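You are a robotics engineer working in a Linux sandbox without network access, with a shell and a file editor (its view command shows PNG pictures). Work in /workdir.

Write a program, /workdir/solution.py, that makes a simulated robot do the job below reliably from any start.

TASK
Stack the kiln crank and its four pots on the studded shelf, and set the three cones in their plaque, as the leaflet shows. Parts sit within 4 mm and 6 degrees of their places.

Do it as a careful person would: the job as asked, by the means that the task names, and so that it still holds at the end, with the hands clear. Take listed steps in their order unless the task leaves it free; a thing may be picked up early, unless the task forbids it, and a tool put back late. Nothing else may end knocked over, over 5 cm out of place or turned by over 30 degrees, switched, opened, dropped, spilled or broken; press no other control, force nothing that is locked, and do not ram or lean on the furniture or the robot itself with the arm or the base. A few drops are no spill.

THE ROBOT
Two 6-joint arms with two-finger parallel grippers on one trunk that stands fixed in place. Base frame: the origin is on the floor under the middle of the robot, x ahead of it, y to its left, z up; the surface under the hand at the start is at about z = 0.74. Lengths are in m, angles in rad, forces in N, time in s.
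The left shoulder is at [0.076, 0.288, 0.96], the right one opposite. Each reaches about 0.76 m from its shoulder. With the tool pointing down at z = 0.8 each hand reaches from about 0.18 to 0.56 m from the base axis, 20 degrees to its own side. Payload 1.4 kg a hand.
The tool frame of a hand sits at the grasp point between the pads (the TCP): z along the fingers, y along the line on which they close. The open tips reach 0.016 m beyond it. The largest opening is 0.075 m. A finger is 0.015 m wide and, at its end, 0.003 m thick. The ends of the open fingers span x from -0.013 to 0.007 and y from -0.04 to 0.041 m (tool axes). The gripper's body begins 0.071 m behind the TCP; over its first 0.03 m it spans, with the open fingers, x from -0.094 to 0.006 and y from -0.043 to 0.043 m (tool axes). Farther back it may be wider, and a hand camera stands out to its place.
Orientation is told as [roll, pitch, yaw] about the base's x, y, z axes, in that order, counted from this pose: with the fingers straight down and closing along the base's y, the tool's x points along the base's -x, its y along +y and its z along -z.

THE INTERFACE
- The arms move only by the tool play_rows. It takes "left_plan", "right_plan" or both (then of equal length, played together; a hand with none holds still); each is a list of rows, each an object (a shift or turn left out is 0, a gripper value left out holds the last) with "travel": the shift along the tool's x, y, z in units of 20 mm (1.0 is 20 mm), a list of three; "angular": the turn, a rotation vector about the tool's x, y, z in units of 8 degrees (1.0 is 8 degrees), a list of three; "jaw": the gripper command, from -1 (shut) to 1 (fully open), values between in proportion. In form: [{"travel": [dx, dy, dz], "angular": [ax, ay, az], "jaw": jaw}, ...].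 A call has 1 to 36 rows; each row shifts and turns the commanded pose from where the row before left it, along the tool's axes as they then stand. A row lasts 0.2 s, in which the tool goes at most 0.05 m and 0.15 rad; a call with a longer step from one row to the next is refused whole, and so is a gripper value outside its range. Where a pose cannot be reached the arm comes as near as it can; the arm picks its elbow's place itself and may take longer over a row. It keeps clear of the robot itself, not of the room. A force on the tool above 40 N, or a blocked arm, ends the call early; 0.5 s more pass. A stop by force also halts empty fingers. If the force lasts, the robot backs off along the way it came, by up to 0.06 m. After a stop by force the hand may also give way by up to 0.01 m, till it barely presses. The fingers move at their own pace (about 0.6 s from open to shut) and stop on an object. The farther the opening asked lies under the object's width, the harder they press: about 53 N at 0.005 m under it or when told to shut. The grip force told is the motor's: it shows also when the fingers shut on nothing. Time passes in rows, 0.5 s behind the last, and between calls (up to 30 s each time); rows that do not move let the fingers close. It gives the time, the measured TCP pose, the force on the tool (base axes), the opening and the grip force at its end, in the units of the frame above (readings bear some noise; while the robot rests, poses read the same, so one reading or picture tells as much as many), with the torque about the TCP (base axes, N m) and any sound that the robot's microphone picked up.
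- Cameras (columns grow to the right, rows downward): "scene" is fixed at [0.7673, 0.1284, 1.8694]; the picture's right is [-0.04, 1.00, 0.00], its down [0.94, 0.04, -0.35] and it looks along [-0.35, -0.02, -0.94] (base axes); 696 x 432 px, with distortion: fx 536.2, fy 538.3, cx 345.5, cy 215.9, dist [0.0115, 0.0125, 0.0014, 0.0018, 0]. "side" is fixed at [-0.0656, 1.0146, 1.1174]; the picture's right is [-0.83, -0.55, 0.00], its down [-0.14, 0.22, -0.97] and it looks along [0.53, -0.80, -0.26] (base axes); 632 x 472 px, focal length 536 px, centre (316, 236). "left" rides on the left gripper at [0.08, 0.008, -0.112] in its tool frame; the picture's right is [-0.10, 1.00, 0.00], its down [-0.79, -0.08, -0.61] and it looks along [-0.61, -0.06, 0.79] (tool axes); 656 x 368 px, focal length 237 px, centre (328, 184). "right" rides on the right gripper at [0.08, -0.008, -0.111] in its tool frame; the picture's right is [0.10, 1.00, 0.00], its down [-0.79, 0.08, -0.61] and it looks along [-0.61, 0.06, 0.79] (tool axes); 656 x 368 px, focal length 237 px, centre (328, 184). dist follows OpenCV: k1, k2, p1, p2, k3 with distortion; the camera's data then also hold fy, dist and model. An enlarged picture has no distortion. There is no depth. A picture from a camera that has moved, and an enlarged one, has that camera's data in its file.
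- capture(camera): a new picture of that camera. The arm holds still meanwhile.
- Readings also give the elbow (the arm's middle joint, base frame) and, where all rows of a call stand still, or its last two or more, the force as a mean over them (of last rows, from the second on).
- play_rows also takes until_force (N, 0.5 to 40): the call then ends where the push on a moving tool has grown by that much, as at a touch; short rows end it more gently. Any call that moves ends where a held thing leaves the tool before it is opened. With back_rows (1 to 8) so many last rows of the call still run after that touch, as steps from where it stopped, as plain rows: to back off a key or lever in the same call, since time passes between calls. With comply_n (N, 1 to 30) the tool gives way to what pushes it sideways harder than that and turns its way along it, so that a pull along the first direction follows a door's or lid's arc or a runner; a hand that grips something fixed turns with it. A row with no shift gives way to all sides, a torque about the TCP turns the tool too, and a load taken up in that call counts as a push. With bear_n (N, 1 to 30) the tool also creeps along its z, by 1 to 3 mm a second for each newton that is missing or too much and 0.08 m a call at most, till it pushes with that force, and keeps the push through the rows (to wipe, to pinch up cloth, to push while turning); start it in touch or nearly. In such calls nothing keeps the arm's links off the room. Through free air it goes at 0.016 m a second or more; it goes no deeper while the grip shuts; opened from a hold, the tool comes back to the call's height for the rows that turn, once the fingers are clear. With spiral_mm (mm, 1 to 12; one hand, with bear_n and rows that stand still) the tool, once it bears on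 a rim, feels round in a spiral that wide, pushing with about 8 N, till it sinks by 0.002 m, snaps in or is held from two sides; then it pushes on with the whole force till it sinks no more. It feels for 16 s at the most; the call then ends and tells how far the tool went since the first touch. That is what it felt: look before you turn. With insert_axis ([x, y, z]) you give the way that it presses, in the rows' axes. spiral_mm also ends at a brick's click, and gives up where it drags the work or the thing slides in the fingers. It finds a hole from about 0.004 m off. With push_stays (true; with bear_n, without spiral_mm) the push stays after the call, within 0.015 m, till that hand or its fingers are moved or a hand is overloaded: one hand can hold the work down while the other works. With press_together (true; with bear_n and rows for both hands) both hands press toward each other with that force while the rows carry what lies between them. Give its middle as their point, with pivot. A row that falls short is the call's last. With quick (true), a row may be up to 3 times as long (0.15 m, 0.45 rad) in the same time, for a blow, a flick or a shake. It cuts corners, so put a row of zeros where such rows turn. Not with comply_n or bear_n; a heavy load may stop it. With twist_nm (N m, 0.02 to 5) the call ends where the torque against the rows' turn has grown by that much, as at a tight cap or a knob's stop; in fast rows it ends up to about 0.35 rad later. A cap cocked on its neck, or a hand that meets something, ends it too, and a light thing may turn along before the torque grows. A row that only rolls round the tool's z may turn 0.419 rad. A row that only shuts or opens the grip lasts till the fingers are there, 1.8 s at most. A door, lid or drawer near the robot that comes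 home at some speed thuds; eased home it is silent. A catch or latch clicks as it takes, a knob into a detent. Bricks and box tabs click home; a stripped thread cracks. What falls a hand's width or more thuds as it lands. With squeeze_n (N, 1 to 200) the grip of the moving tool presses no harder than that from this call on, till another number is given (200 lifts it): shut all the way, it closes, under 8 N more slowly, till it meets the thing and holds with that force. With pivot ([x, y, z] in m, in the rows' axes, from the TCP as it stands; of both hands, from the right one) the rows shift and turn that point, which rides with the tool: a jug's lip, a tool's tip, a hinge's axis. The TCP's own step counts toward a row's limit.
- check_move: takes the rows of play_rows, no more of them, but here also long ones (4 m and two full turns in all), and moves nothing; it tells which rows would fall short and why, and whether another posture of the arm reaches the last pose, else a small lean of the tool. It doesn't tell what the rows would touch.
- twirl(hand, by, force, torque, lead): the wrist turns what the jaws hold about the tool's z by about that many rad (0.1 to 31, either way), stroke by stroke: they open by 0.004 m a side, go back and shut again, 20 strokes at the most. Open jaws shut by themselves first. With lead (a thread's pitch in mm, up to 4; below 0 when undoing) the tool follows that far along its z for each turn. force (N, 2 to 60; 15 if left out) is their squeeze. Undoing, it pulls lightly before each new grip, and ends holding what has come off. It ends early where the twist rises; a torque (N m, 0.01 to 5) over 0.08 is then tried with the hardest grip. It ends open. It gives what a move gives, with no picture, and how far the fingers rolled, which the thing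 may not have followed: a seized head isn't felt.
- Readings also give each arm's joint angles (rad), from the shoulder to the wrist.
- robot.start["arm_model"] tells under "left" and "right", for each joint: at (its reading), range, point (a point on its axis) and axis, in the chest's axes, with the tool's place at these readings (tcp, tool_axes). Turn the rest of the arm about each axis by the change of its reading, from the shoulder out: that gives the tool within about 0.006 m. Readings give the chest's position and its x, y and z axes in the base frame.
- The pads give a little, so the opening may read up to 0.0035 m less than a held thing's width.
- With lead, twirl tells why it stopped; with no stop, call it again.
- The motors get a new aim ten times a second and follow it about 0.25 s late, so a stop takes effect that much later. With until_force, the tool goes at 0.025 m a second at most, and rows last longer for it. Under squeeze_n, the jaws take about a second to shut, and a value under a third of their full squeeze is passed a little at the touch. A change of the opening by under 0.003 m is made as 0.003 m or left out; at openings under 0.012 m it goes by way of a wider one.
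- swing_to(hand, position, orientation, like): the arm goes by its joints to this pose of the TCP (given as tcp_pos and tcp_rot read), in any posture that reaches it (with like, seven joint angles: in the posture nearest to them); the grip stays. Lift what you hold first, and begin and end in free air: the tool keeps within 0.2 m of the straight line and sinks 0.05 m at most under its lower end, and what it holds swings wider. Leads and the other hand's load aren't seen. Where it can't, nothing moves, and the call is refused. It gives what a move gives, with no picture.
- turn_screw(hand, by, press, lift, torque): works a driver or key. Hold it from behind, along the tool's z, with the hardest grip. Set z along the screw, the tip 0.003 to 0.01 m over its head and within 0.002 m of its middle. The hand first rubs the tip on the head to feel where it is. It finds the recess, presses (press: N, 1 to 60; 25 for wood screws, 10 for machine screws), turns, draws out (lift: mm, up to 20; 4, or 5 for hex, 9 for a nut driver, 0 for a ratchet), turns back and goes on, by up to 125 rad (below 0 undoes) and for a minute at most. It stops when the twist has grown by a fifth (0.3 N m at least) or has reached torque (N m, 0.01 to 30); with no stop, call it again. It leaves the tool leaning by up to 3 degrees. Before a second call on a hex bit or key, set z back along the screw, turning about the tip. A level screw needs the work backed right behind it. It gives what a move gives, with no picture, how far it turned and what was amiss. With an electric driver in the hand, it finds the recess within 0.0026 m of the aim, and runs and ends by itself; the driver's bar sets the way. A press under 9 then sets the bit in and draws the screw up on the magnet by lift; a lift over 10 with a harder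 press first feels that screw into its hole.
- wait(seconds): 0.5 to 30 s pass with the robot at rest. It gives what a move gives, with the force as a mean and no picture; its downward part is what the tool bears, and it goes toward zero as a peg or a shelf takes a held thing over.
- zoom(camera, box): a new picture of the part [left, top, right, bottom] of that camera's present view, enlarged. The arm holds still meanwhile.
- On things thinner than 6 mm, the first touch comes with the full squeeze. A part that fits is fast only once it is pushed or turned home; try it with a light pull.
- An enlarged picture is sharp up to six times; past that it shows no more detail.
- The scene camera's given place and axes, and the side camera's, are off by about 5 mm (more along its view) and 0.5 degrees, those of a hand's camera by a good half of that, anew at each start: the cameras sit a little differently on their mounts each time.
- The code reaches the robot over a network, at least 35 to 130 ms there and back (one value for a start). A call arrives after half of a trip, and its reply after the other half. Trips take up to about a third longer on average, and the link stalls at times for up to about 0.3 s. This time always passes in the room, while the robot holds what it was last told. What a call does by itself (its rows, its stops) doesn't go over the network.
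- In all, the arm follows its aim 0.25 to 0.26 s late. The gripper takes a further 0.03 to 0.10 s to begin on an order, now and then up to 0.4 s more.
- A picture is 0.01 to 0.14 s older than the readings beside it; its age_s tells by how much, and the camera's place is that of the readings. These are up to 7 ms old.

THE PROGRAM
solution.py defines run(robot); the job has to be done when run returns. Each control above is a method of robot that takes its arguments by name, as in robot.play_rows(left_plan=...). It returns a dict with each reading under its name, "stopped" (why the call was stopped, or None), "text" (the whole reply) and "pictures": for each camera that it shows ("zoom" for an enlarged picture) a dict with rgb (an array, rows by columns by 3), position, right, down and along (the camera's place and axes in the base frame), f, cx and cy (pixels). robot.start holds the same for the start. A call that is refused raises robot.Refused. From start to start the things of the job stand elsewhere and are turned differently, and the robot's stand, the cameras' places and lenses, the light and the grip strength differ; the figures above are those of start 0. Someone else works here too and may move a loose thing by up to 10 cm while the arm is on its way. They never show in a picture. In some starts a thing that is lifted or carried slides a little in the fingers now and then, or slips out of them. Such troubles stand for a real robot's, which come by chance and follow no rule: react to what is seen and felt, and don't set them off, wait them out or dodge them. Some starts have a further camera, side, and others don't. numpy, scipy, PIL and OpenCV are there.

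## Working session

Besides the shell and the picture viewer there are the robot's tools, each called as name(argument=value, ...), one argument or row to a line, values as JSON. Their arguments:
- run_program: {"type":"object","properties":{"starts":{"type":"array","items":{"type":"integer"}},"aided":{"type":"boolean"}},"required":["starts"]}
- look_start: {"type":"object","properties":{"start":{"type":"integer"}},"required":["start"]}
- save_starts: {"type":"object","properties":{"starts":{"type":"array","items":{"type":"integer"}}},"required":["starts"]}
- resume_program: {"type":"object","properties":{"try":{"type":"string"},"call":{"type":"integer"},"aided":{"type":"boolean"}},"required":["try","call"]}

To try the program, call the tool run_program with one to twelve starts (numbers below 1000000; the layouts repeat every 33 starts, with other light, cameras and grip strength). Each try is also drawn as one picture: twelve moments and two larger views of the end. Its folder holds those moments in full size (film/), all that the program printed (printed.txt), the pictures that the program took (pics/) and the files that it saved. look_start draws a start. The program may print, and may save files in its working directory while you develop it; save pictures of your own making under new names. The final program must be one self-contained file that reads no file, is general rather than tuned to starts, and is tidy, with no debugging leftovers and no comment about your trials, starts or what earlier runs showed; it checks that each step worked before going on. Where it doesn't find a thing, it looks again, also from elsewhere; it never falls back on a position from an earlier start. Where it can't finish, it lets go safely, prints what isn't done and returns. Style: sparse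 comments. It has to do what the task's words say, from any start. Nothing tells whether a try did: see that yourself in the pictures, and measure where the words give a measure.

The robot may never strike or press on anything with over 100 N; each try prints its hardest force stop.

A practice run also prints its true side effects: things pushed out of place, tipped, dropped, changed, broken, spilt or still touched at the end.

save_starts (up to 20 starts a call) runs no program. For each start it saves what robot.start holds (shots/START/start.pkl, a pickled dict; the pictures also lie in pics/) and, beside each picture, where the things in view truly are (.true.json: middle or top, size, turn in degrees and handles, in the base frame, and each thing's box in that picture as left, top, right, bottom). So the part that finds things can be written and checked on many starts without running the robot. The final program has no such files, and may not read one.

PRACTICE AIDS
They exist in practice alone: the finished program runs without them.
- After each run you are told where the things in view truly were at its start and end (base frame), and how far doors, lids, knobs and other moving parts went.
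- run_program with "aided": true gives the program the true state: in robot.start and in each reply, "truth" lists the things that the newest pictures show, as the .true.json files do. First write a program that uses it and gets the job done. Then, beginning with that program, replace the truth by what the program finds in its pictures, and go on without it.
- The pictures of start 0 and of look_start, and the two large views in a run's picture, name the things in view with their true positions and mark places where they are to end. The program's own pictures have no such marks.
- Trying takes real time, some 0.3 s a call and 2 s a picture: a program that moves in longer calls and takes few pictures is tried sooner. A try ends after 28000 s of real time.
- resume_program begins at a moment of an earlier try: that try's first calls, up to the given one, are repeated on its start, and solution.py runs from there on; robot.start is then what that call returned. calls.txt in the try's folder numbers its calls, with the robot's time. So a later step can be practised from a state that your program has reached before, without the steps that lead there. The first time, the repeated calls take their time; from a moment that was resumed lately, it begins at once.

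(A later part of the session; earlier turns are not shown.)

```bash
cd /workdir && cat src/find.py src/plan.py
```

```text
from vision import *

# Log red/green, log blue/green and log green, all against the table's: middles and spreads.
TINTS = {
    'shelf': ((0.28, -0.26, 0.25), (0.06, 0.07, 0.3)),
    'setter': ((0.41, -0.49, 0.1), (0.06, 0.09, 0.35)),
    'plaque': ((0.33, -0.38, 0.1), (0.06, 0.08, 0.35)),
    'rack': ((0.35, -0.43, 0.15), (0.06, 0.09, 0.35)),
    'blue': ((0.135, -0.09, 0.1), (0.045, 0.06, 0.3)),
    'green': ((0.16, -0.32, -0.12), (0.045, 0.08, 0.45)),
    'pink': ((0.37, -0.19, -0.08), (0.07, 0.05, 0.45)),
    'yellow': ((0.29, -0.42, 0.08), (0.055, 0.11, 0.42)),
    'short': ((0.3, -0.33, -0.65), (0.07, 0.11, 0.55)),
    'tall': ((0.74, -0.87, -0.8), (0.13, 0.3, 0.55)),
    'red': ((1.15, -0.65, -1.1), (0.3, 0.25, 0.7)),
    'teal': ((-0.55, -0.3, -0.7), (0.35, 0.2, 0.7)),
    'purple': ((0.7, 0.25, -1.1), (0.3, 0.25, 0.7)),
}
COUNTS = {'shelf': 1, 'setter': 3, 'rack': 1, 'plaque': 1, 'pink': 1, 'green': 1, 'yellow': 1, 'blue': 1, 'tall': 3,
          'short': 6}
BENCH = np.array([0.42, 1.08])
FALLEN, SOCKET = 0.4, 0.0051
SOCKETS = {kind: [(k * pitch, 0.002, SOCKET) for k in (-1, 0, 1)] for kind, pitch in (('rack', 0.036), ('plaque', 0.028))}
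POTS, PILLARS, CONES = ('blue', 'pink', 'green', 'yellow'), ('tall', 'short'), ('red', 'teal', 'purple')
PERIODS = {'shelf': 2 * math.pi, 'rack': 2 * math.pi, 'plaque': 2 * math.pi, 'setter': 2 * math.pi / 3,
           **dict.fromkeys(CONES, 2 * math.pi / 3)}
PROBES = {
    'shelf': lifted(np.vstack([[0, 0], oblong(0.09, 0.103, (0, -0.022)), polygon(0.09, 8, 0, (0, -0.022))]), 0.016),
    'setter': lifted(np.vstack([[0, 0]] + [polygon(r, 3, THIRDS[0]) for r in (0.04, 0.058, 0.083)]
                               + [polygon(0.022, 3, -THIRDS[0])]), PLATE),
    'plaque': lifted(np.vstack([oblong(0.014, 0.009), oblong(0.04, 0.01)]), 0.0159),
    'rack': lifted(np.vstack([oblong(0.018, 0.015), oblong(0.05, 0.015), oblong(0.05, 0.005)]), 0.0158),
    'blue': np.vstack([lifted(polygon(0.0248, 7, 100 * z), z) for z in (0.056, 0.052)]),
    **dict.fromkeys(('pink', 'green'), np.vstack([lifted(polygon(0.0258, 7, 75 * z), z) for z in (0.024, 0.018)])),
    'yellow': lifted(polygon(0.025, 12), 0.032),
    'tall': np.vstack([lifted(polygon(0.008, 3, 20 * z), z) for z in (0.008, 0.035, 0.066)] + [[0, 0, 0.085]]),
    'short': np.vstack([lifted(polygon(0.008, 3, 30 * z), z) for z in (0.008, 0.022, 0.036)] + [[0, 0, 0.055]]),
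    **dict.fromkeys(CONES, np.outer([0.02, 0.028, 0.036, 0.044, 0.052], UP)),
}


def likeness(view, kind, pts):
    """How much the picture has the colour of this kind at these points."""
    uv = view.project(pts)
    tint = lookup(view.tint(), uv)
    far = sum(((tint[..., k] - middle) / spread) ** 2 for k, (middle, spread) in enumerate(zip(*TINTS[kind])))
    return np.exp(-0.35 * far) * view.inside(uv, 0)


def spots_in(area, step):
    xs, ys = (np.arange(a, b, step) for a, b in area)
    return np.stack(np.meshgrid(xs, ys, indexing='ij'), -1).reshape(-1, 2)


def find_corner(view):
    """The table's near right corner, from where its blue begins and ends."""
    step = 0.002
    xs, ys = np.arange(0.05, 0.8, step), np.arange(-0.7, 1.0, step)
    uv = view.project(np.stack(np.broadcast_arrays(xs[:, None], ys[None], TABLE), -1))
    tint = lookup(view.tint(), uv)
    top = np.where(view.inside(uv, 0), np.clip((tint[..., 1] - tint[..., 0] + 0.3) / 0.15, 0, 1), np.nan)

    def rises(field):
        change = np.nan_to_num(field[8:] - field[:-8]).mean(1)
        return np.convolve(change, np.hanning(9), 'same')

    near = xs[4 + rises(top[xs < 0.5][:, (ys > -0.3) & (ys < 0.7)]).argmax()]
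    across, width = rises(top[(xs > near) & (xs < near + BENCH[0])].T), round(BENCH[1] / step)
    return np.array([near, ys[4 + (across[:-width] - across[width:]).argmax()]])


def proposals(view, kind, area, rest, count):
    """The likeliest places and turns by colour alone; rest is the part's pose on a level at the origin."""
    period = PERIODS.get(kind, 0) if rest.R[2, 2] > 0.9 else 2 * math.pi
    probes, size = rest.at(PROBES[kind]), SHAPES[kind].radius
    step = 0.0025 if size < 0.04 else 0.005
    spots = lifted(spots_in(area, step), 0.0)
    if period:
        hub = probes.mean(0) * UP + lifted(polygon(0.012, 4), 0.0) * (size > 0.04)
        spots = spots[likeness(view, kind, spots[:, None] + hub).max(1) > 0.2]
    yaws = np.arange(0, period, 0.13) if period else [0.0]
    scores = np.array([likeness(view, kind, spots[:, None] + probes @ rz(a).T).mean(1) for a in yaws])
    best, turn, found = scores.max(0), scores.argmax(0), []
    while len(found) < count and len(best) and best.max() > 0.25:
        k = best.argmax()
        found.append(rest.copy(spots[k] + rz(yaws[turn[k]]) @ rest.p, rz(yaws[turn[k]]) @ rest.R))
        best[np.linalg.norm(spots - spots[k], axis=1) < max(0.6 * size, 0.012)] = 0
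    return found


def standing_doubt(body, shift, turn):
    """The doubt of a body that rests on a level; an upright round one has no turn."""
    return doubt_of(shift, turn=turn * (body.kind in PERIODS or FALLEN < body.lean < 2.7))


def judge(view, body, others, span=0.008, swing=0.12):
    """Fits a body that rests on a level to one view; returns how well its edges and colour agree."""
    pixel = np.linalg.norm(body.p - view.eye.p) / view.f
    view = view.around(body.at(body.shape.corners), 12 + 1.5 * span / pixel)
    if view is None:
        return 0.0
    doubt = standing_doubt(body, 0.01, 0.05 + swing)
    gap = max(2.0, 0.002 / pixel, 0.04 * body.shape.radius / pixel)
    fit = Fit([view], [body], {body: spread_of(doubt)}, spread_of(doubt_of()), others, gap=gap)
    if not fit.traces:
        return 0.0
    step = max(0.0015, pixel)
    turn = (swing, min(0.12, step / body.shape.radius)) if doubt[5] else 0
    fit.sweep(body, grid((span, step), (span, step), 0, 0, 0, turn), min(step / pixel, 6))
    share, count = fit.settle((5, 3, 2)).support()
    tint = np.sort(likeness(view, body.kind, body.at(PROBES[body.kind])))
    rim = body.at(body.shape.contours(body.local(view.eye.p))[:, :3])
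    shown = view.inside(view.project(rim)) & ~hidden(view.eye, rim, [b for b in others if b is not body])
    return share * count / (count + 4) * min(1.0, 0.3 + 1.4 * tint[len(tint) // 4:].mean()) * min(1.0, 2 * shown.mean())


def clashes(body, others):
    """Whether a body would stand in another."""
    def enters(one, other):
        pts = other.local(one.at(np.vstack([PROBES[one.kind]] + [0.005 * UP] * (one.kind in POTS))))
        return min(s.depth(pts).min() for s in other.shape.solids) < -0.002

    return any(enters(body, b) or enters(b, body) or math.dist(body.p, b.p) < 0.005 for b in others if b.kind in PROBES)


def barrel(kind):
    """A round part's length without its peg."""
    return SHAPES[kind].height - PEG * (kind in PILLARS)


def search(view, kind, area, others, count=1, rest=None):
    """Sightings of a kind in an area, best first, as (score, body)."""
    rest = rest or Body(kind, SHAPES[kind], TABLE * UP)
    found = []
    for body in proposals(view, kind, area, rest, 2 * count + 4):
        if clashes(body, others):
            continue
        options = [body]
        if kind in ('shelf', 'rack', 'plaque') or rest.R[2, 2] < 0.9:
            middle = body.at((0, -0.0222 * (kind == 'shelf'), body.shape.height / 2))
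            for a in (1, 2, 3) if kind == 'shelf' else (2,):
                turn = rz(a * math.pi / 2)
                options.append(body.copy(middle + turn @ (body.p - middle), turn @ body.R))
        if kind in PILLARS and rest.R[2, 2] < 0.9:
            options += [b.copy(b.at(barrel(kind) * UP), rz(math.pi) @ b.R) for b in options]
        span = 0.018 if kind == 'shelf' else 0.008
        found.append(max(((judge(view, b, others, span), b) for b in options), key=lambda f: f[0]))
    kept = []
    for score, body in sorted(found, key=lambda f: -f[0]):
        if not clashes(body, others + [b for _, b in kept]):
            kept.append((score, body))
    return kept
from room import *

WIDTHS = {'blue': 0.0535, 'pink': 0.0555, 'green': 0.0555, 'yellow': 0.0555, 'tall': 0.0246, 'short': 0.0246,
          'setter': 0.022, 'plaque': 0.03, **dict.fromkeys(CONES, 0.0095)}
SQUEEZES = {'setter': 45, 'plaque': 50, **dict.fromkeys(POTS + PILLARS, 30), **dict.fromkeys(CONES, 20)}
TILTS = np.radians([-40, -30, -20, -10, 0, 10, 20, 28, 35, 41, 46, 50, 54, 59, 65])
REGRASP, RISE = 2.5, 0.032
ROOMS = ((0.02, 0), (0.011, 0.8))  # spare openings round a part, and their costs
FLAT, OVER = rx(math.pi / 2), rx(math.pi)
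TIPS = np.array([[0.006, 0, 0.0163], [-0.007, 0, 0.0155], [-0.013, 0, 0.01]])


class Grasp:
    """The tool's pose in a part's frame, with the pad's point put on the part's point; the hand may lean sideways."""

    def __init__(self, kind, point, yaw, tilt, floor, cost=0.0, pad=(-0.002, 0, 0.004), width=None, room=0.018, lean=0.0):
        R, turn, lift = tool_rot(yaw, tilt), exp(lean * rz(yaw)[:, 0]), 0.018 * abs(lean) * UP
        off = -R @ pad
        off[2] = max(off[2], floor - point[2] - (TIPS @ R[2]).min())
        self.point = point + lift
        self.p, self.R = self.point + turn @ off, turn @ R
        self.width, self.squeeze = width or WIDTHS[kind], SQUEEZES[kind]
        self.openings = [min(self.width + room, OPEN), self.width + 0.009]
        self.cost = cost + 0.6 * min((tilt - 0.2) ** 2, 1) + 80 * abs(lean)

    def as_held(self, load):
        """This grasp as the part truly lies in the hand."""
        grasp = copy.copy(self)
        grasp.p, grasp.R = -load[0] @ load[1], load[1].T
        return grasp


def grasps_for(kind):
    out = []
    for t in TILTS:
        if kind in POTS:
            z = {'blue': 0.038, 'yellow': 0.0235}.get(kind, 0.017)
            out += [Grasp(kind, (0, 0, z), 0, t, 0.005, cost, room=room) for room, cost in ROOMS]
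        elif kind in PILLARS:
            body = barrel(kind)
            out += [Grasp(kind, (0, 0, body - 0.014), 0, t, 0.005, cost, room=room) for room, cost in ROOMS]
            out.append(Grasp(kind, (0, 0, body + 0.009), 0, t, body + 0.002, 2.5, (-0.001, 0, 0.009), 0.0108))
        elif kind == 'setter':
            out += [Grasp(kind, (0, 0.044, 0.006), yaw, t, 0.002, cost, (-0.002, 0, 0.011))
                    for yaw, cost in ((-math.pi / 2, 0), (math.pi / 2, 0.2))]
            out.append(Grasp(kind, (0, RING, 0.006), -math.pi / 2, t, 0.002, 4, (-0.002, 0, 0.011), 0.0306))
        elif kind == 'plaque':
            out += [Grasp(kind, (x, 0, 0.009), yaw, t, 0.0035, 2500 * x * x, (-0.002, 0, 0.009), room=0.013, lean=lean)
                    for yaw in (0, math.pi) for x in (-0.028, -0.014, 0, 0.014, 0.028) for lean in (0, -0.22, 0.22)]
        else:
            out += [Grasp(kind, (0, -0.0015, z), yaw, t, 0.016, cost, room=0.012)
                    for yaw in (0, math.pi) for z, cost in ((0.032, 0), (0.042, 0.4))]
    return out


def fallen_grasps_for(kind):
    """Grasps from all sides for a round part, near the fingers' ends."""
    levels = {'tall': (0.03, 0.056), 'short': (0.018, 0.029), 'blue': (0.02, 0.038), 'yellow': (0.0235,)}.get(kind, (0.015,))
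    tilts = np.radians([30, 38, 45, 52, 59, 66, 78, 90, 102, 114, 122, 130, 138, 146, 160, 175])
    holds = [(z, None, room, cost) for z in levels for room, cost in ROOMS]
    holds += [(barrel(kind) + 0.011, 0.0108, 0.014, 4)] if kind in PILLARS else []
    return [Grasp(kind, (0, 0, z), 0, side * t, -1, cost, (-0.001, 0, 0.0095), width, room) for z, width, room, cost in holds
            for t in tilts for side in (1, -1)]


GRASPS = {kind: grasps_for(kind) for kind in WIDTHS}
FALLEN_GRASPS = {kind: fallen_grasps_for(kind) for kind in POTS + PILLARS}


def levelled(body):
    """The nearest way for a part to rest on a level: upright, lying or upside down."""
    if body.lean < FALLEN:
        return rz(body.yaw)
    return rz(math.atan2(body.R[0, 2], -body.R[1, 2])) @ FLAT if body.lean < math.pi - FALLEN else OVER


def spins_of(body):
    """Turns about a part's own axis that leave it looking the same."""
    return np.arange(0, 2 * math.pi - 0.01, PERIODS.get(body.kind, math.pi / 12))


class Stance:
    """One arm's pose at a part that stands somewhere, for one grasp."""

    def __init__(self, arm, body, grasp, spin, p, R, cost):
        self.arm, self.body, self.grasp, self.spin, self.p, self.R, self.cost = arm, body, grasp, spin, p, R, cost

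    def tool_at(self, body):
        return body.at(self.p), body.R @ self.R


def strain(q):
    """How awkward postures are."""
    tight = np.maximum(0.3 - np.minimum(q - LOW, HIGH - q), 0) / 0.2
    straight = np.maximum(0.9 - q[..., 2] + BEND, 0) / 0.4
    return (tight ** 2).sum(-1) + straight ** 2 + straight ** 6 + 0.5 * q[..., 4] ** 2 + 0.12 * q[..., 5] ** 2


def stances(room, arm, body, grasps, rise, skip, giving=False, spare=1.0):
    """For each grasp the best stance at a part, from which the hand can also rise that far."""
    if not grasps:
        return {}
    spins, heights = spins_of(body), np.linspace(0, rise, 2 + int(rise / 0.025))
    which, spin = (a.ravel() for a in np.meshgrid(np.arange(len(grasps)), spins))
    places, axes = np.array([g.p for g in grasps])[which], np.array([g.R for g in grasps])[which]
    places, axes = (rz(spin) @ places[..., None])[..., 0], rz(spin) @ axes
    p, R = body.at(places), body.R @ axes
    q = arm.rough_joints(p + heights[:, None, None] * UP, R)
    left = np.flatnonzero(within(q, 0.02 + 0.03 * spare).all(0) & (np.abs(R[:, 2, 1]) < 0.55))
    cost, crowding, widths = strain(q).max(0), np.zeros(len(p)), np.array([g.openings[giving] for g in grasps])[which]
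    for level in q:
        if len(left) == 0:
            return {}
        balls = arm.balls(level[left], widths[left])[1]
        gaps = np.vstack([room.gaps(balls, skip), own_gap(arm.hand, balls)])
        crowding[left] = np.maximum(crowding[left], ((np.maximum(0.012 - gaps, 0) / 0.006) ** 2).sum(0))
        left = left[(gaps.min(0) > 0.0012 * spare) & ((balls[..., 2] - balls[..., 3]).min(1) > TABLE)]
        left = left[np.argsort((cost + crowding)[left])]
        left = left[np.tril(which[left] == which[left, None]).sum(1) <= 5]
    return {grasps[which[k]]: Stance(arm, body, grasps[which[k]], spin[k], places[k], axes[k], cost[k] + crowding[k])
            for k in left[::-1]}


class Move:
    """One carry of a part by one arm."""

    def __init__(self, take, give):
        self.body, self.take, self.give, self.goal = take.body, take, give, give.body
        self.cost, self.origin, self.setbacks = take.cost + give.cost + take.grasp.cost, take.body.copy(), 0


def cheapest(options):
    return min(filter(None, options), key=lambda o: o.cost, default=None)


def best_move(takes, gives):
    return cheapest(Move(takes[g], gives[g]) for g in takes if g in gives)


def rise_for(body):
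    """How far a part is lifted before it is carried off."""
    return 0.03 if body.kind in ('setter', 'plaque') else 0.04


def free_spots(room, body, toward, R):
    """Clear places on the table for a part that is turned like this, the handiest first, each in several turns."""
    if body.kind in CONES:
        return [body.copy(p, rack.R) for rack in room.all('rack') for p in room.free_sockets(rack, [body])]
    corners = body.shape.corners @ R.T
    middle = body.shape.height / 2 * R[:, 2] * [1, 1, 0] + corners[:, 2].min() * UP
    radius = np.hypot(*(corners - middle)[:, :2].T).max()
    period = PERIODS.get(body.kind, 0.1) if R[2, 2] > 0.9 else 2 * math.pi
    turns = sorted(wrap(np.arange(0, period - 0.01, math.pi / 4)), key=abs)
    spots = lifted(spots_in(room.area, 0.0125), TABLE)
    spots = spots[room.on_table(spots, radius + 0.018)]
    rim = np.vstack([np.zeros(2), polygon(radius, 10), polygon(radius / 2, 5)])
    spare = np.zeros(len(spots))
    for extra in (0.012, 0.024, 0.036):
        balls = np.dstack([spots[:, None] + lifted(rim, 0.008), np.full((len(spots), len(rim)), extra)])
        spare += room.gaps(balls, [body]).min(0) > 0
    chosen = []
    for k in np.argsort(toward(spots) - 0.03 * spare):
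        if spare[k] and len(chosen) < 14 and all(np.linalg.norm(spots[k] - c) > 0.035 for c in chosen):
            chosen.append(spots[k])
    return [body.copy(p - rz(turn) @ middle, rz(turn) @ R) for p in chosen for turn in turns]


def awkward(*arms, reach=0.35):
    """A measure of how far spots lie from the arms' easiest reach."""
    return lambda spots: np.max([np.abs(cdist(spots[:, :2], [arm_root(a.hand)[:2]])[:, 0] - reach) for a in arms], 0)


def plan_aside(room, arms, body):
    """The next carry that brings a part to stand on the table; a fallen one may first be laid down another way."""
    fallen = body.lean > FALLEN
    grasps, ends = (FALLEN_GRASPS if fallen else GRASPS).get(body.kind), {arm: {} for arm in arms}
    takes = {arm: stances(room, arm, body, grasps, rise_for(body), [body]) for arm in arms}
    if not any(takes.values()):
        return None
    for arm in arms:
        for spot in free_spots(room, body, awkward(arm, reach=0.4), np.eye(3)):
            for grasp, give in stances(room, arm, spot, grasps if fallen else list(takes[arm]), 0.04, [body], True).items():
                ends[arm][grasp] = cheapest([ends[arm].get(grasp), give])
    best = cheapest(best_move(takes[arm], ends[arm]) for arm in arms)
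    total = best.cost if best else np.inf
    for arm in (a for a in arms if fallen and takes[a]):
        for spot in free_spots(room, body, awkward(arm), FLAT):
            if total < 2 * REGRASP + 2:
                return best
            put = best_move(takes[arm], stances(room, arm, spot, list(takes[arm]), 0.04, [body], True))
            again = put and cheapest(best_move(stances(room, a, spot, list(ends[a]), 0.04, [body]), ends[a]) for a in arms)
            if again and put.cost + again.cost + 2 * REGRASP < total:
                best, total = put, put.cost + again.cost + 2 * REGRASP
    return best


def plan_move(room, arms, bodies, goal, shunned, placed):
    """The next carry that brings one of these like parts to a goal: straight there, or to a spot on the table."""
    kind = bodies[0].kind
    there = [b for b in bodies if np.linalg.norm(b.p - goal.p) < 0.03]
    gives = {a: stances(room, a, goal, GRASPS[kind], RISE, there, True) for a in arms}
    takes = {(b, a): stances(room, a, b, GRASPS[kind], rise_for(b), [b]) for b in there or bodies for a in arms}
    for (b, a), take in takes.items():
        for grasp, stance in take.items():
            stance.cost += sum(0.7 * (b is s.body) + 0.5 * (a is s.arm) + 1.5 * (grasp is s.grasp) for s in shunned)
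    best = cheapest(best_move(take, gives[a]) for (_, a), take in takes.items())
    ends = {a: min(s.cost + s.grasp.cost for s in give.values()) for a, give in gives.items() if give}
    starts = {key: min(s.cost + s.grasp.cost for s in take.values()) for key, take in takes.items() if take}
    if not ends or not starts:
        return best
    last = min(ends, key=ends.get)
    body, first = min(starts, key=lambda key: starts[key] + 0.3 * (key[1] is not last))
    toll = REGRASP * (1 + placed.count(body))
    least, total = starts[body, first] + ends[last] + toll, best.cost if best else np.inf
    for spot in free_spots(room, body, awkward(first, last), rz(body.yaw)) if least < total else ():
        again = best_move(stances(room, last, spot, list(gives[last]), 0.04, [body]), gives[last])
        if again and starts[body, first] + again.cost + toll < total:
            take = takes[body, first]
            put = best_move(take, stances(room, first, spot, list(take), 0.04, [body], True))
            if put and put.cost + again.cost + toll < total:
                best, total = put, put.cost + again.cost + toll
        if total < least + 1.0:
            break
    return best
```

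```bash
cd /workdir && cat src/room.py src/vision.py
```

```text
from find import *
from arm import *
import heapq

NO_MARGIN = 0.02


def block(xs, ys, zs):
    return np.array([(x, y, z) for x in xs for y in ys for z in zs], float)


# What stands round the work, from the table's near right corner.
FURNITURE = [
    block((0.03, 0.4), (-0.8, -0.05), (0.3, 1.09)),
    block((0.35, 1.0), (-0.8, -0.035), (0.3, 1.2)),
    block((0.412, 0.7), (0.08, 0.57), (0.7, 1.035)),
    np.array([(x, y, z) for y in (0.52, 1.02) for x, z in ((0.375, 0.7), (0.55, 1.025), (0.8, 1.025), (0.8, 0.7))]),
    block((0.3, 1.0), (1.1, 1.8), (0.3, 0.92)),
]
TRUNK = [block((-0.15, 0.168), (-0.44, 0.44), (0.76, 0.866)), block((-0.08, 0.03), (-0.05, 0.05), (0.8, 1.8))]


def lowest(body):
    return body.at(body.shape.corners)[:, 2].min()


def grounded(body):
    """Whether a part rests on the bare table."""
    return lowest(body) < TABLE + 0.006


class Room:
    """What is known of the table, and the ways of an arm through it."""

    def __init__(self, corner):
        self.bodies = []
        self.furnish(corner, np.zeros(3))

    def furnish(self, corner, stand):
        self.corner = np.array(corner)
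        self.area = np.c_[self.corner, self.corner + BENCH]
        self.fixed = [Solid(f + np.r_[self.corner, 0]) for f in FURNITURE] + [Solid(f + stand) for f in TRUNK]

    def all(self, *kinds):
        return [b for b in self.bodies if b.kind in kinds]

    def one(self, kind):
        return next(iter(self.all(kind)), None)

    def over(self, body, skip=()):
        """The bodies that stand on one, or above it."""
        return [b for b in self.bodies if b not in skip and b.p[2] > body.p[2] + 0.003
                and math.dist(b.p[:2], body.p[:2]) < max(b.shape.radius, body.shape.radius)]

    def bears(self, body):
        """Whether the table or a part of the stack lies right under a body."""
        feet = body.at(STUDS if body.kind == 'setter' else [body.shape.height / 2 * UP])
        feet[:, 2] = lowest(body) - 0.004
        if grounded(body):
            return self.on_table(feet.mean(0), 0.008)
        bases = [b for b in self.all('shelf', 'setter', *PILLARS) if b.kind != body.kind]
        return any(solid.depth(b.local(feet)).min() < 0 for b in bases for solid in b.shape.solids)

    def cones_in(self, holder, skip=()):
        """The cones that stand in a body's sockets."""
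        return [b for b in self.all(*CONES) if b not in skip and b.lean < 0.1
                and any(math.dist(b.p, holder.at(at)) < 0.004 for at in SOCKETS.get(holder.kind, ()))]

    def free_sockets(self, holder, skip=()):
        cones = [b for b in self.all(*CONES) if b not in skip]
        return [p for p in holder.at(SOCKETS[holder.kind]) if all(math.dist(p, b.p) > 0.012 for b in cones)]

    def socketed(self, body):
        """A cone's pose in the socket that it stands at; any other pose as it is."""
        for holder in self.all(*SOCKETS) if body.kind in CONES else ():
            for at in holder.at(SOCKETS[holder.kind]):
                if math.dist(body.p, at) < 0.012:
                    return body.copy(at, holder.R)
        return body

    def on_table(self, pts, border):
        return ((pts[..., :2] > self.area[:, 0] + border) & (pts[..., :2] < self.area[:, 1] - border)).all(-1)

    def gaps(self, balls, skip=(), other=None):
        """For sets of balls (set, ball, 4), the gap to each obstacle near by, as rows."""
        flat, rows = balls.reshape(-1, 4).astype(np.float32), []
        pts, radii = flat[:, :3], flat[:, 3]
        low, high = (np.ascontiguousarray(pts.T) + s * (radii + NO_MARGIN) for s in (-1, 1))

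        def near(a, b):
            return np.flatnonzero(((low < b[:, None].astype(np.float32)) & (high > a[:, None].astype(np.float32))).all(0))

        def add(found, gap):
            row = np.full(len(flat), NO_MARGIN, np.float32)
            row[found] = gap - radii[found]
            rows.append(row.reshape(len(balls), -1).min(1))

        for solid in self.fixed:
            found = near(solid.corners.min(0), solid.corners.max(0))
            add(found, solid.depth(pts[found]))
        for body in self.bodies:
            corners = body.at(body.shape.corners)
            found = near(corners.min(0), corners.max(0)) if body not in skip else ()
            if len(found):
                local = body.local(pts[found])
                add(found, np.min([s.depth(local) for s in body.shape.solids], 0))
        if other is not None:
            theirs = other.balls(other.q[None], OPEN)[1][0]
            theirs = theirs[theirs[:, 3] > 0.012]
            found = near(theirs[:, :3].min(0) - 0.08, theirs[:, :3].max(0) + 0.08)
            add(found, (cdist(pts[found], theirs[:, :3]) - theirs[:, 3]).min(1) - 0.025)
        return np.array(rows)

    def sweep_gaps(self, arm, path, width, other):
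        """Tool places and least gaps along joint waypoints, with what the arm holds."""
        pts, balls = arm.balls(np.array(path), width, loaded=True)
        gap = self.gaps(balls, [arm.held], other).min(0)
        gap = np.minimum(gap, (balls[..., 2] - balls[..., 3]).min(1) - TABLE)
        return pts, np.minimum(gap, own_gap(arm.hand, balls))

    def route(self, arm, goal, other, width):
        """Joint waypoints from where the arm stands to a goal, or None."""
        for ways, margin in ((1, 0.015), (8, 0.015), (8, 0.007)):
            nodes = [arm.q, goal] + arm.detours(arm.q, ways) + arm.detours(goal, ways) + arm.havens()
            path = self.link(arm, nodes, other, width, margin)
            if path:
                return path
        return None

    def link(self, arm, nodes, other, width, margin):
        """The shortest free way from the first posture to the second, kept over the table when the arm carries something."""
        at, gap = self.sweep_gaps(arm, nodes, width, other)
        ends = np.minimum(gap[:2], margin) - 0.002
        carried = arm.held is not None
        border = min(0.0, *((p[:2] - self.corner).min() - 0.01 for p in at[:2]))

        def length(i, j):
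            high = max(at[i, 2], at[j, 2]) - max(at[0, 2], at[1, 2])
            return np.linalg.norm(at[i] - at[j]) + 0.1 * np.linalg.norm(nodes[i] - nodes[j]) + 0.03 + carried * max(high, 0)

        def free(i, j):
            n = 2 + int(max(np.linalg.norm(at[i] - at[j]) / 0.01, np.abs(nodes[i] - nodes[j]).max() / 0.05))
            pts, gaps = self.sweep_gaps(arm, np.linspace(nodes[i], nodes[j], n), width, other)
            need = (ends + 0.2 * cdist(pts, at[:2])).min(1)
            return (gaps >= np.minimum(need, margin)).all() and (not carried or self.on_table(pts, border).all())

        usable = [0, 1] + [k for k in range(2, len(nodes)) if gap[k] > ends.min()]
        queue, done = [(0.0, 0.0, [0])], set()
        while queue:
            _, cost, way = heapq.heappop(queue)
            if way[-1] in done or (len(way) > 1 and not free(*way[-2:])):
                continue
            if way[-1] == 1:
                return [nodes[k] for k in way[1:]]
            done.add(way[-1])
            for k in set(usable) - done:
                step = cost + length(way[-1], k)
                heapq.heappush(queue, (step + (length(k, 1) if k != 1 else 0), step, way + [k]))
        return None
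from shapes import *
import copy


def lookup(image, uv):
    """Bilinear values of an image at an array of pixel places."""
    flat = uv.reshape(-1, 2).astype(np.float32)
    count = len(flat)
    if count == 0:
        return np.zeros(uv.shape[:-1] + image.shape[2:], np.float32)
    flat = np.vstack([flat, np.zeros((-count % 1024, 2), np.float32)]).reshape(-1, 1024, 2)
    out = cv2.remap(image, flat, None, cv2.INTER_LINEAR, borderMode=cv2.BORDER_REPLICATE)
    return out.reshape((-1,) + image.shape[2:])[:count].reshape(uv.shape[:-1] + image.shape[2:])


class Eye:
    """A camera pose; R holds the picture's right, down and along as columns."""

    def __init__(self, p, R):
        self.p, self.R = np.array(p, float), np.array(R, float)


def eye_of(picture):
    u, _, vt = np.linalg.svd(np.c_[picture['right'], picture['down'], picture['along']])
    return Eye(picture['position'], u @ vt)


def lens_of(picture):
    """Focal length, centre and size, in pixels."""
    return float(picture['f']), np.array([picture['cx'], picture['cy']]), np.array(picture['rgb'].shape[1::-1])


class View:
    """One undistorted picture, taken from an eye."""

    def __init__(self, picture, eye, table=None):
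        self.eye, self.f, self.table = eye, float(picture['f']), table
        self.centre = np.array([picture['cx'], picture['cy']]) - 0.5
        self.rgb = np.ascontiguousarray(picture['rgb'][:, :, :3]).astype(np.float32)
        self.size = np.array(self.rgb.shape[1::-1])
        self.lab = cv2.cvtColor(cv2.GaussianBlur(self.rgb, (0, 0), 0.8) / 255, cv2.COLOR_RGB2Lab)
        self.maps = {}

    def pixels(self, c):
        scale = self.f / np.maximum(c[..., 2], 1e-3)
        return np.stack([self.centre[k] + scale * c[..., k] for k in (0, 1)], -1)

    def project(self, pts):
        return self.pixels((np.asarray(pts) - self.eye.p) @ self.eye.R)

    def inside(self, uv, border=3):
        u, v, (right, bottom) = uv[..., 0], uv[..., 1], self.size - 1 - border
        return (u > border) & (v > border) & (u < right) & (v < bottom)

    def around(self, pts, border):
        """The part of the picture that shows these points, or None."""
        uv = self.project(pts)
        x0, y0 = np.clip(uv.min(0) - border, 0, self.size).astype(int)
        x1, y1 = np.clip(uv.max(0) + border, 0, self.size).astype(int)
        if min(x1 - x0, y1 - y0) < 12:
            return None
        part = copy.copy(self)
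        part.lab, tint = (np.ascontiguousarray(a[y0:y1, x0:x1]) for a in (self.lab, self.tint()))
        part.centre, part.size, part.maps = self.centre - [x0, y0], np.array([x1 - x0, y1 - y0]), {'tint': tint}
        return part

    def ratios(self):
        c = np.log(cv2.GaussianBlur(self.rgb, (0, 0), 0.8) + 12)
        return np.dstack([c[..., 0] - c[..., 1], c[..., 2] - c[..., 1], c[..., 1]])

    def table_tint(self):
        if self.table is None:
            self.table, some = np.float32([-0.28, 0.17, 5.1]), self.ratios()[::4, ::4].reshape(-1, 3)
            for reach in (0.16, 0.08):
                near = some[(np.abs(some - self.table) < [reach, reach, 0.6]).all(1)]
                self.table = np.median(near, 0) if len(near) > 0.02 * len(some) else self.table
        return self.table

    def tint(self):
        """Log colour ratios and brightness, against the table's."""
        if 'tint' not in self.maps:
            self.maps['tint'] = self.ratios() - self.table_tint()
        return self.maps['tint']

    def edge_map(self, spread):
        """Edge strength in eight directions, stacked downward and smeared by some pixels."""
        spread = max(1, int(round(spread)))
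        if spread not in self.maps:
            gx, gy = (cv2.Sobel(self.lab, cv2.CV_32F, *d, scale=0.125) for d in ((1, 0), (0, 1)))
            xx, yy, xy = (np.einsum('ijk,ijk->ij', a, b) for a, b in ((gx, gx), (gy, gy), (gx, gy)))
            size, norm = (xx + yy) / (xx + yy + 9), np.hypot(2 * xy, xx - yy) + 1e-6
            cos, sin = (xx - yy) / norm / 2, xy / norm
            disc = cv2.getStructuringElement(cv2.MORPH_ELLIPSE, (2 * (spread // 2) + 1,) * 2)
            layers = [np.square(0.5 + cos * math.cos(a) + sin * math.sin(a)) for a in np.arange(8) * math.pi / 4]
            layers = [cv2.dilate(size * a * a * a, disc) for a in layers]
            layers = np.array([cv2.GaussianBlur(a, (0, 0), 0.6 * spread) for a in layers], np.float32)
            self.maps[spread] = np.vstack(layers - 0.7 * layers.mean(0))
        return self.maps[spread]


def hidden(eye, pts, blockers):
    """Which points lie behind a body; the gripper's solids count a little larger than they are."""
    out = np.zeros(len(pts), bool)
    for b in blockers:
        e, local = b.local(eye.p), b.local(pts)
        grow = 0.001 if b.kind == 'gripper' else -0.00025
        for solid in b.shape.solids:
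            out |= solid.hides(e, local, grow)
    return out


class Trace:
    """The edge samples of one body that one view should show."""

    def __init__(self, view, body, blockers, gap=4.0):
        self.view, self.body = view, body
        rows = body.shape.contours(body.local(view.eye.p))
        self.pts, self.tan, self.ink = rows[:, :3], rows[:, 3:6], rows[:, 6]
        self.pts += np.clip(TABLE + PAINT - body.at(self.pts)[:, 2:], 0, PAINT) * body.R[2]
        uv, _, depth, stretch = self.image()
        walked = np.floor(np.cumsum(np.minimum(stretch * STEP / gap, 1)))
        self.keep(view.inside(uv) & (depth > 0.06) & (np.diff(walked, prepend=-1) > 0))
        if len(self.pts):
            self.keep(~hidden(view.eye, body.at(self.pts), [body] + [b for b in blockers if b is not body]))

    def keep(self, mask):
        self.pts, self.tan, self.ink = self.pts[mask], self.tan[mask], self.ink[mask]

    def image(self):
        """Pixels, edge normals, depths and pixels per metre along the edge."""
        v = self.view
        c = (self.body.at(self.pts) - v.eye.p) @ v.eye.R
        t = self.tan @ self.body.R.T @ v.eye.R
        z = np.maximum(c[:, 2:], 1e-3)
        d = v.f * (t[:, :2] - c[:, :2] * t[:, 2:] / z) / z
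        stretch = np.linalg.norm(d, axis=1) + 1e-9
        return v.pixels(c), np.c_[-d[:, 1], d[:, 0]] / stretch[:, None], c[:, 2], stretch

    def match(self, reach):
        """Looks along each normal for the best edge (or ink line) within reach pixels."""
        uv, n, depth, _ = self.image()
        reach = int(math.ceil(reach))
        t = np.arange(-reach - 1, reach + 2.0)
        side = np.array([-1.5, 0, 1.5])[None, None, :, None] * np.c_[n[:, 1], -n[:, 0]][:, None, None]
        line = uv[:, None, None] + t[None, :, None, None] * n[:, None, None] + side
        half = np.where(self.ink > 0, self.ink * self.view.f / depth * 0.5 + 1.5, 0.75)
        off = half[:, None, None, None] * n[:, None, None]
        a, b = (lookup(self.view.lab, line + s * off).mean(2) for s in (1, -1))
        g = np.linalg.norm(a - b, axis=2) / 1.5
        inked = self.ink > 0
        if inked.any():
            mid = lookup(self.view.lab, line[inked]).mean(2)
            g[inked] = np.maximum((a[inked] + b[inked])[..., 0] / 2 - mid[..., 0], 0) / 2
        lo, mid, hi = g[:, :-2], g[:, 1:-1], g[:, 2:]
        worth = (mid >= lo) * (mid > hi) * mid / (mid + 4) * np.exp(-(t[1:-1] / reach) ** 2 * 1.2)
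        k = worth.argmax(1)
        lo, mid, hi, worth = (x[np.arange(len(k)), k] for x in (lo, mid, hi, worth))
        shift = t[1:-1][k] + np.clip(0.5 * (lo - hi) / np.minimum(lo - 2 * mid + hi, -1e-6), -0.5, 0.5)
        self.found, self.normal = uv + shift[:, None] * n, n
        self.weight = (worth > 0) * mid ** 2 / (mid ** 2 + 4)

    def misses(self):
        return ((self.found - self.view.project(self.body.at(self.pts))) * self.normal).sum(1)

    def slopes(self, about):
        """Change of each sample along its normal, in pixels, for a shift of the body and a turn about a point."""
        v, world = self.view, self.body.at(self.pts)
        c = (world - v.eye.p) @ v.eye.R
        g = np.c_[self.normal, -(self.normal * c[:, :2]).sum(1) / c[:, 2]] * (v.f / c[:, 2:]) @ v.eye.R.T
        return np.c_[g, np.cross(world - about, g)], c[:, 2]


def doubt_of(shift=0.0, lift=0.0, lean=0.0, turn=0.0):
    return np.array([shift, shift, lift, lean, lean, turn])


def spread_of(doubt):
    """A square root of a pose covariance, with a column for each freedom."""
    return np.diag(doubt)[:, doubt > 0]


class Fit:
    """Moves an eye and some loose bodies, each within its spread, till their edges lie on the pictures' edges."""

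    def __init__(self, views, bodies, loose, eye_spread, blockers=(), riders=(), gap=4.0):
        self.views, self.bodies, self.eye, self.gap = views, list(bodies), views[0].eye, gap
        self.blockers, self.riders = list(bodies) + list(blockers), list(riders)
        self.slots, count = {}, 0
        for thing, spread in {self.eye: eye_spread, **loose}.items():
            self.slots[thing] = (slice(count, count + spread.shape[1]), spread)
            count += spread.shape[1]
        self.x = np.zeros(count)
        self.home = {t: (t.p.copy(), t.R.copy()) for t in list(self.slots) + self.riders}
        self.trace()

    def trace(self):
        traces = (Trace(v, b, self.blockers, self.gap) for v in self.views for b in self.bodies)
        self.traces = [t for t in traces if len(t.pts)]

    def twist(self, thing):
        if thing not in self.slots:
            return np.zeros(6)
        part, spread = self.slots[thing]
        return spread @ self.x[part]

    def place(self):
        for thing, (p, R) in self.home.items():
            d = self.twist(thing)
            thing.p, thing.R = p + d[:3], exp(d[3:]) @ R
        p, R = self.home[self.eye]
        turn = self.eye.R @ R.T
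        for b in self.riders:
            b.p, b.R = self.eye.p + turn @ (b.p - p), turn @ b.R

    def undo(self):
        self.x[:] = 0
        self.place()

    def scores(self, thing, twists, spread):
        """How well the edges would lie after each of many twists of the eye or of one body."""
        chosen = [b for b in self.bodies if b not in self.riders] if thing is self.eye else [thing]
        turns, score, count = Rotation.from_rotvec(twists[:, 3:]).as_matrix(), np.zeros(len(twists)), 1e-6
        traces = [t for t in self.traces if t.body in chosen]
        skip = 1 + sum(len(t.pts) for t in traces) * len(twists) // 3000000
        if thing is self.eye:
            M = (turns @ self.eye.R).swapaxes(1, 2)
            M = np.dstack([M, -M @ twists[:, :3, None]])
        else:
            M = np.dstack([self.eye.R.T @ turns, (thing.p - self.eye.p + twists[:, :3]) @ self.eye.R])
        for t in traces:
            v, n, pts = t.view, t.image()[1][::skip], t.body.at(t.pts[::skip]) - thing.p
            pts = np.c_[pts, np.ones(len(pts))].T.astype(np.float32)
            x, y, z = (M[:, k].astype(np.float32) @ pts for k in range(3))
            z = v.f / np.maximum(z, 1e-3)
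            x, y = x * z + float(v.centre[0]), y * z + float(v.centre[1])
            x[(y < 1) | (y > int(v.size[1]) - 2)] = -9
            y += (np.round(np.arctan2(n[:, 1], n[:, 0]) * 8 / math.pi) % 8 * v.size[1]).astype(np.float32)
            score += cv2.remap(v.edge_map(spread * (v.f / self.views[0].f) ** 0.8), x, y, cv2.INTER_LINEAR).sum(1)
            count += len(n)
        return score / count

    def sweep(self, thing, twists, spread):
        """Takes the likeliest of many twists."""
        part, factor = self.slots[thing]
        steps = twists @ np.linalg.pinv(factor).T
        self.x[part] += steps[np.argmax(self.scores(thing, twists, spread) - 0.002 * ((steps + self.x[part]) ** 2).sum(1))]
        self.place()
        self.trace()

    def anchor(self, body, p, R):
        """Counts a body's spread from another pose than the one it has."""
        part, spread = self.slots[body]
        self.home[body], self.x[part] = (p, R), np.linalg.pinv(spread) @ np.r_[body.p - p, log(body.R @ R.T)]

    def leap(self, body, twists, gain=0.08, spread=None, along=()):
        """Tries the best of some twists beyond a body's spread; other bodies may go along with it."""
        d = twists[self.scores(body, twists, 2).argmax()]
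        if spread is None and np.abs(d / doubt_of(0.002, 0.002, 0.07, 0.07)).max() < 1:
            return False
        swing = exp(d[3:]) - np.eye(3)
        return self.attempt({b: np.r_[d[:3] + swing @ (b.p - body.p), d[3:]] for b in (body, *along)}, gain, spread)

    def attempt(self, twists, gain, spread=None):
        """Moves some bodies, each by its twist, if they fit clearly better then."""
        former, (before, samples) = (self.x.copy(), dict(self.home), dict(self.slots)), self.support(twists)
        for body, d in twists.items():
            (p, R), (part, own), made = self.home[body], self.slots[body], self.twist(body)
            self.home[body] = p + made[:3] + d[:3], exp(d[3:]) @ exp(made[3:]) @ R
            self.x[part], self.slots[body] = 0, (part, own if spread is None else spread)
        share, count = self.again((5, 3, 2)).support(twists)
        if share >= max(before + gain, 0.5) and count >= 20 and share * count > 0.9 * before * samples:
            return True
        self.x, self.home, self.slots = former
        self.again((3, 2))
        return False

    def again(self, reaches):
        self.place()
        self.trace()
        return self.settle(reaches)

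    def without(self, bodies):
        """Settles anew with no regard to some bodies."""
        everything = self.bodies, self.blockers
        self.bodies, self.blockers = ([b for b in some if b not in bodies] for some in everything)
        self.again((5, 3, 2))
        self.bodies, self.blockers = everything
        self.trace()

    def settle(self, reaches=(6, 4, 3, 2)):
        self.info = np.eye(len(self.x))
        for i, reach in enumerate(reaches):
            if i == len(reaches) - 2:
                self.trace()
            for t in self.traces:
                t.match(reach)
            for cut in (1.0, 0.6, 0.4):
                self.info, pull = np.eye(len(self.x)), -self.x
                for t in self.traces:
                    J = np.zeros((len(t.pts), len(self.x)))
                    slopes, depth = t.slopes(self.eye.p)
                    if t.body not in self.riders:
                        part, spread = self.slots[self.eye]
                        J[:, part] = -slopes @ spread
                    if t.body in self.slots:
                        part, spread = self.slots[t.body]
                        J[:, part] = t.slopes(t.body.p)[0] @ spread
                    r = t.misses()
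                    w = t.weight / (1 + (r / (cut * reach)) ** 2) ** 2 / (1.5 + (0.0005 * t.view.f / depth) ** 2)
                    self.info += J.T @ (w[:, None] * J)
                    pull = pull + J.T @ (w * r)
                self.x = self.x + np.linalg.solve(self.info, pull)
                self.place()
        return self

    def covariance(self, thing):
        part, spread = self.slots[thing]
        return spread @ np.linalg.inv(self.info)[part, part] @ spread.T

    def support(self, bodies=None):
        """The share of the edge samples that lie on a clear edge, and their number."""
        good, count = 0.0, 0
        for t in self.traces:
            if bodies is None or t.body in bodies:
                t.match(3)
                slack = 0.9 + 0.0002 * t.view.f / t.image()[2]
                good += (t.weight * (np.abs(t.misses()) < slack)).sum()
                count += len(t.pts)
        return good / max(count, 1), count


def grid(*axes):
    """All combinations of six (half range, step) pairs, as twists."""
    ticks = [np.arange(-round(a[0] / a[1]), round(a[0] / a[1]) + 1) * a[1] if a else np.zeros(1) for a in axes]
    return np.stack(np.meshgrid(*ticks, indexing='ij'), -1).reshape(-1, len(axes))
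```

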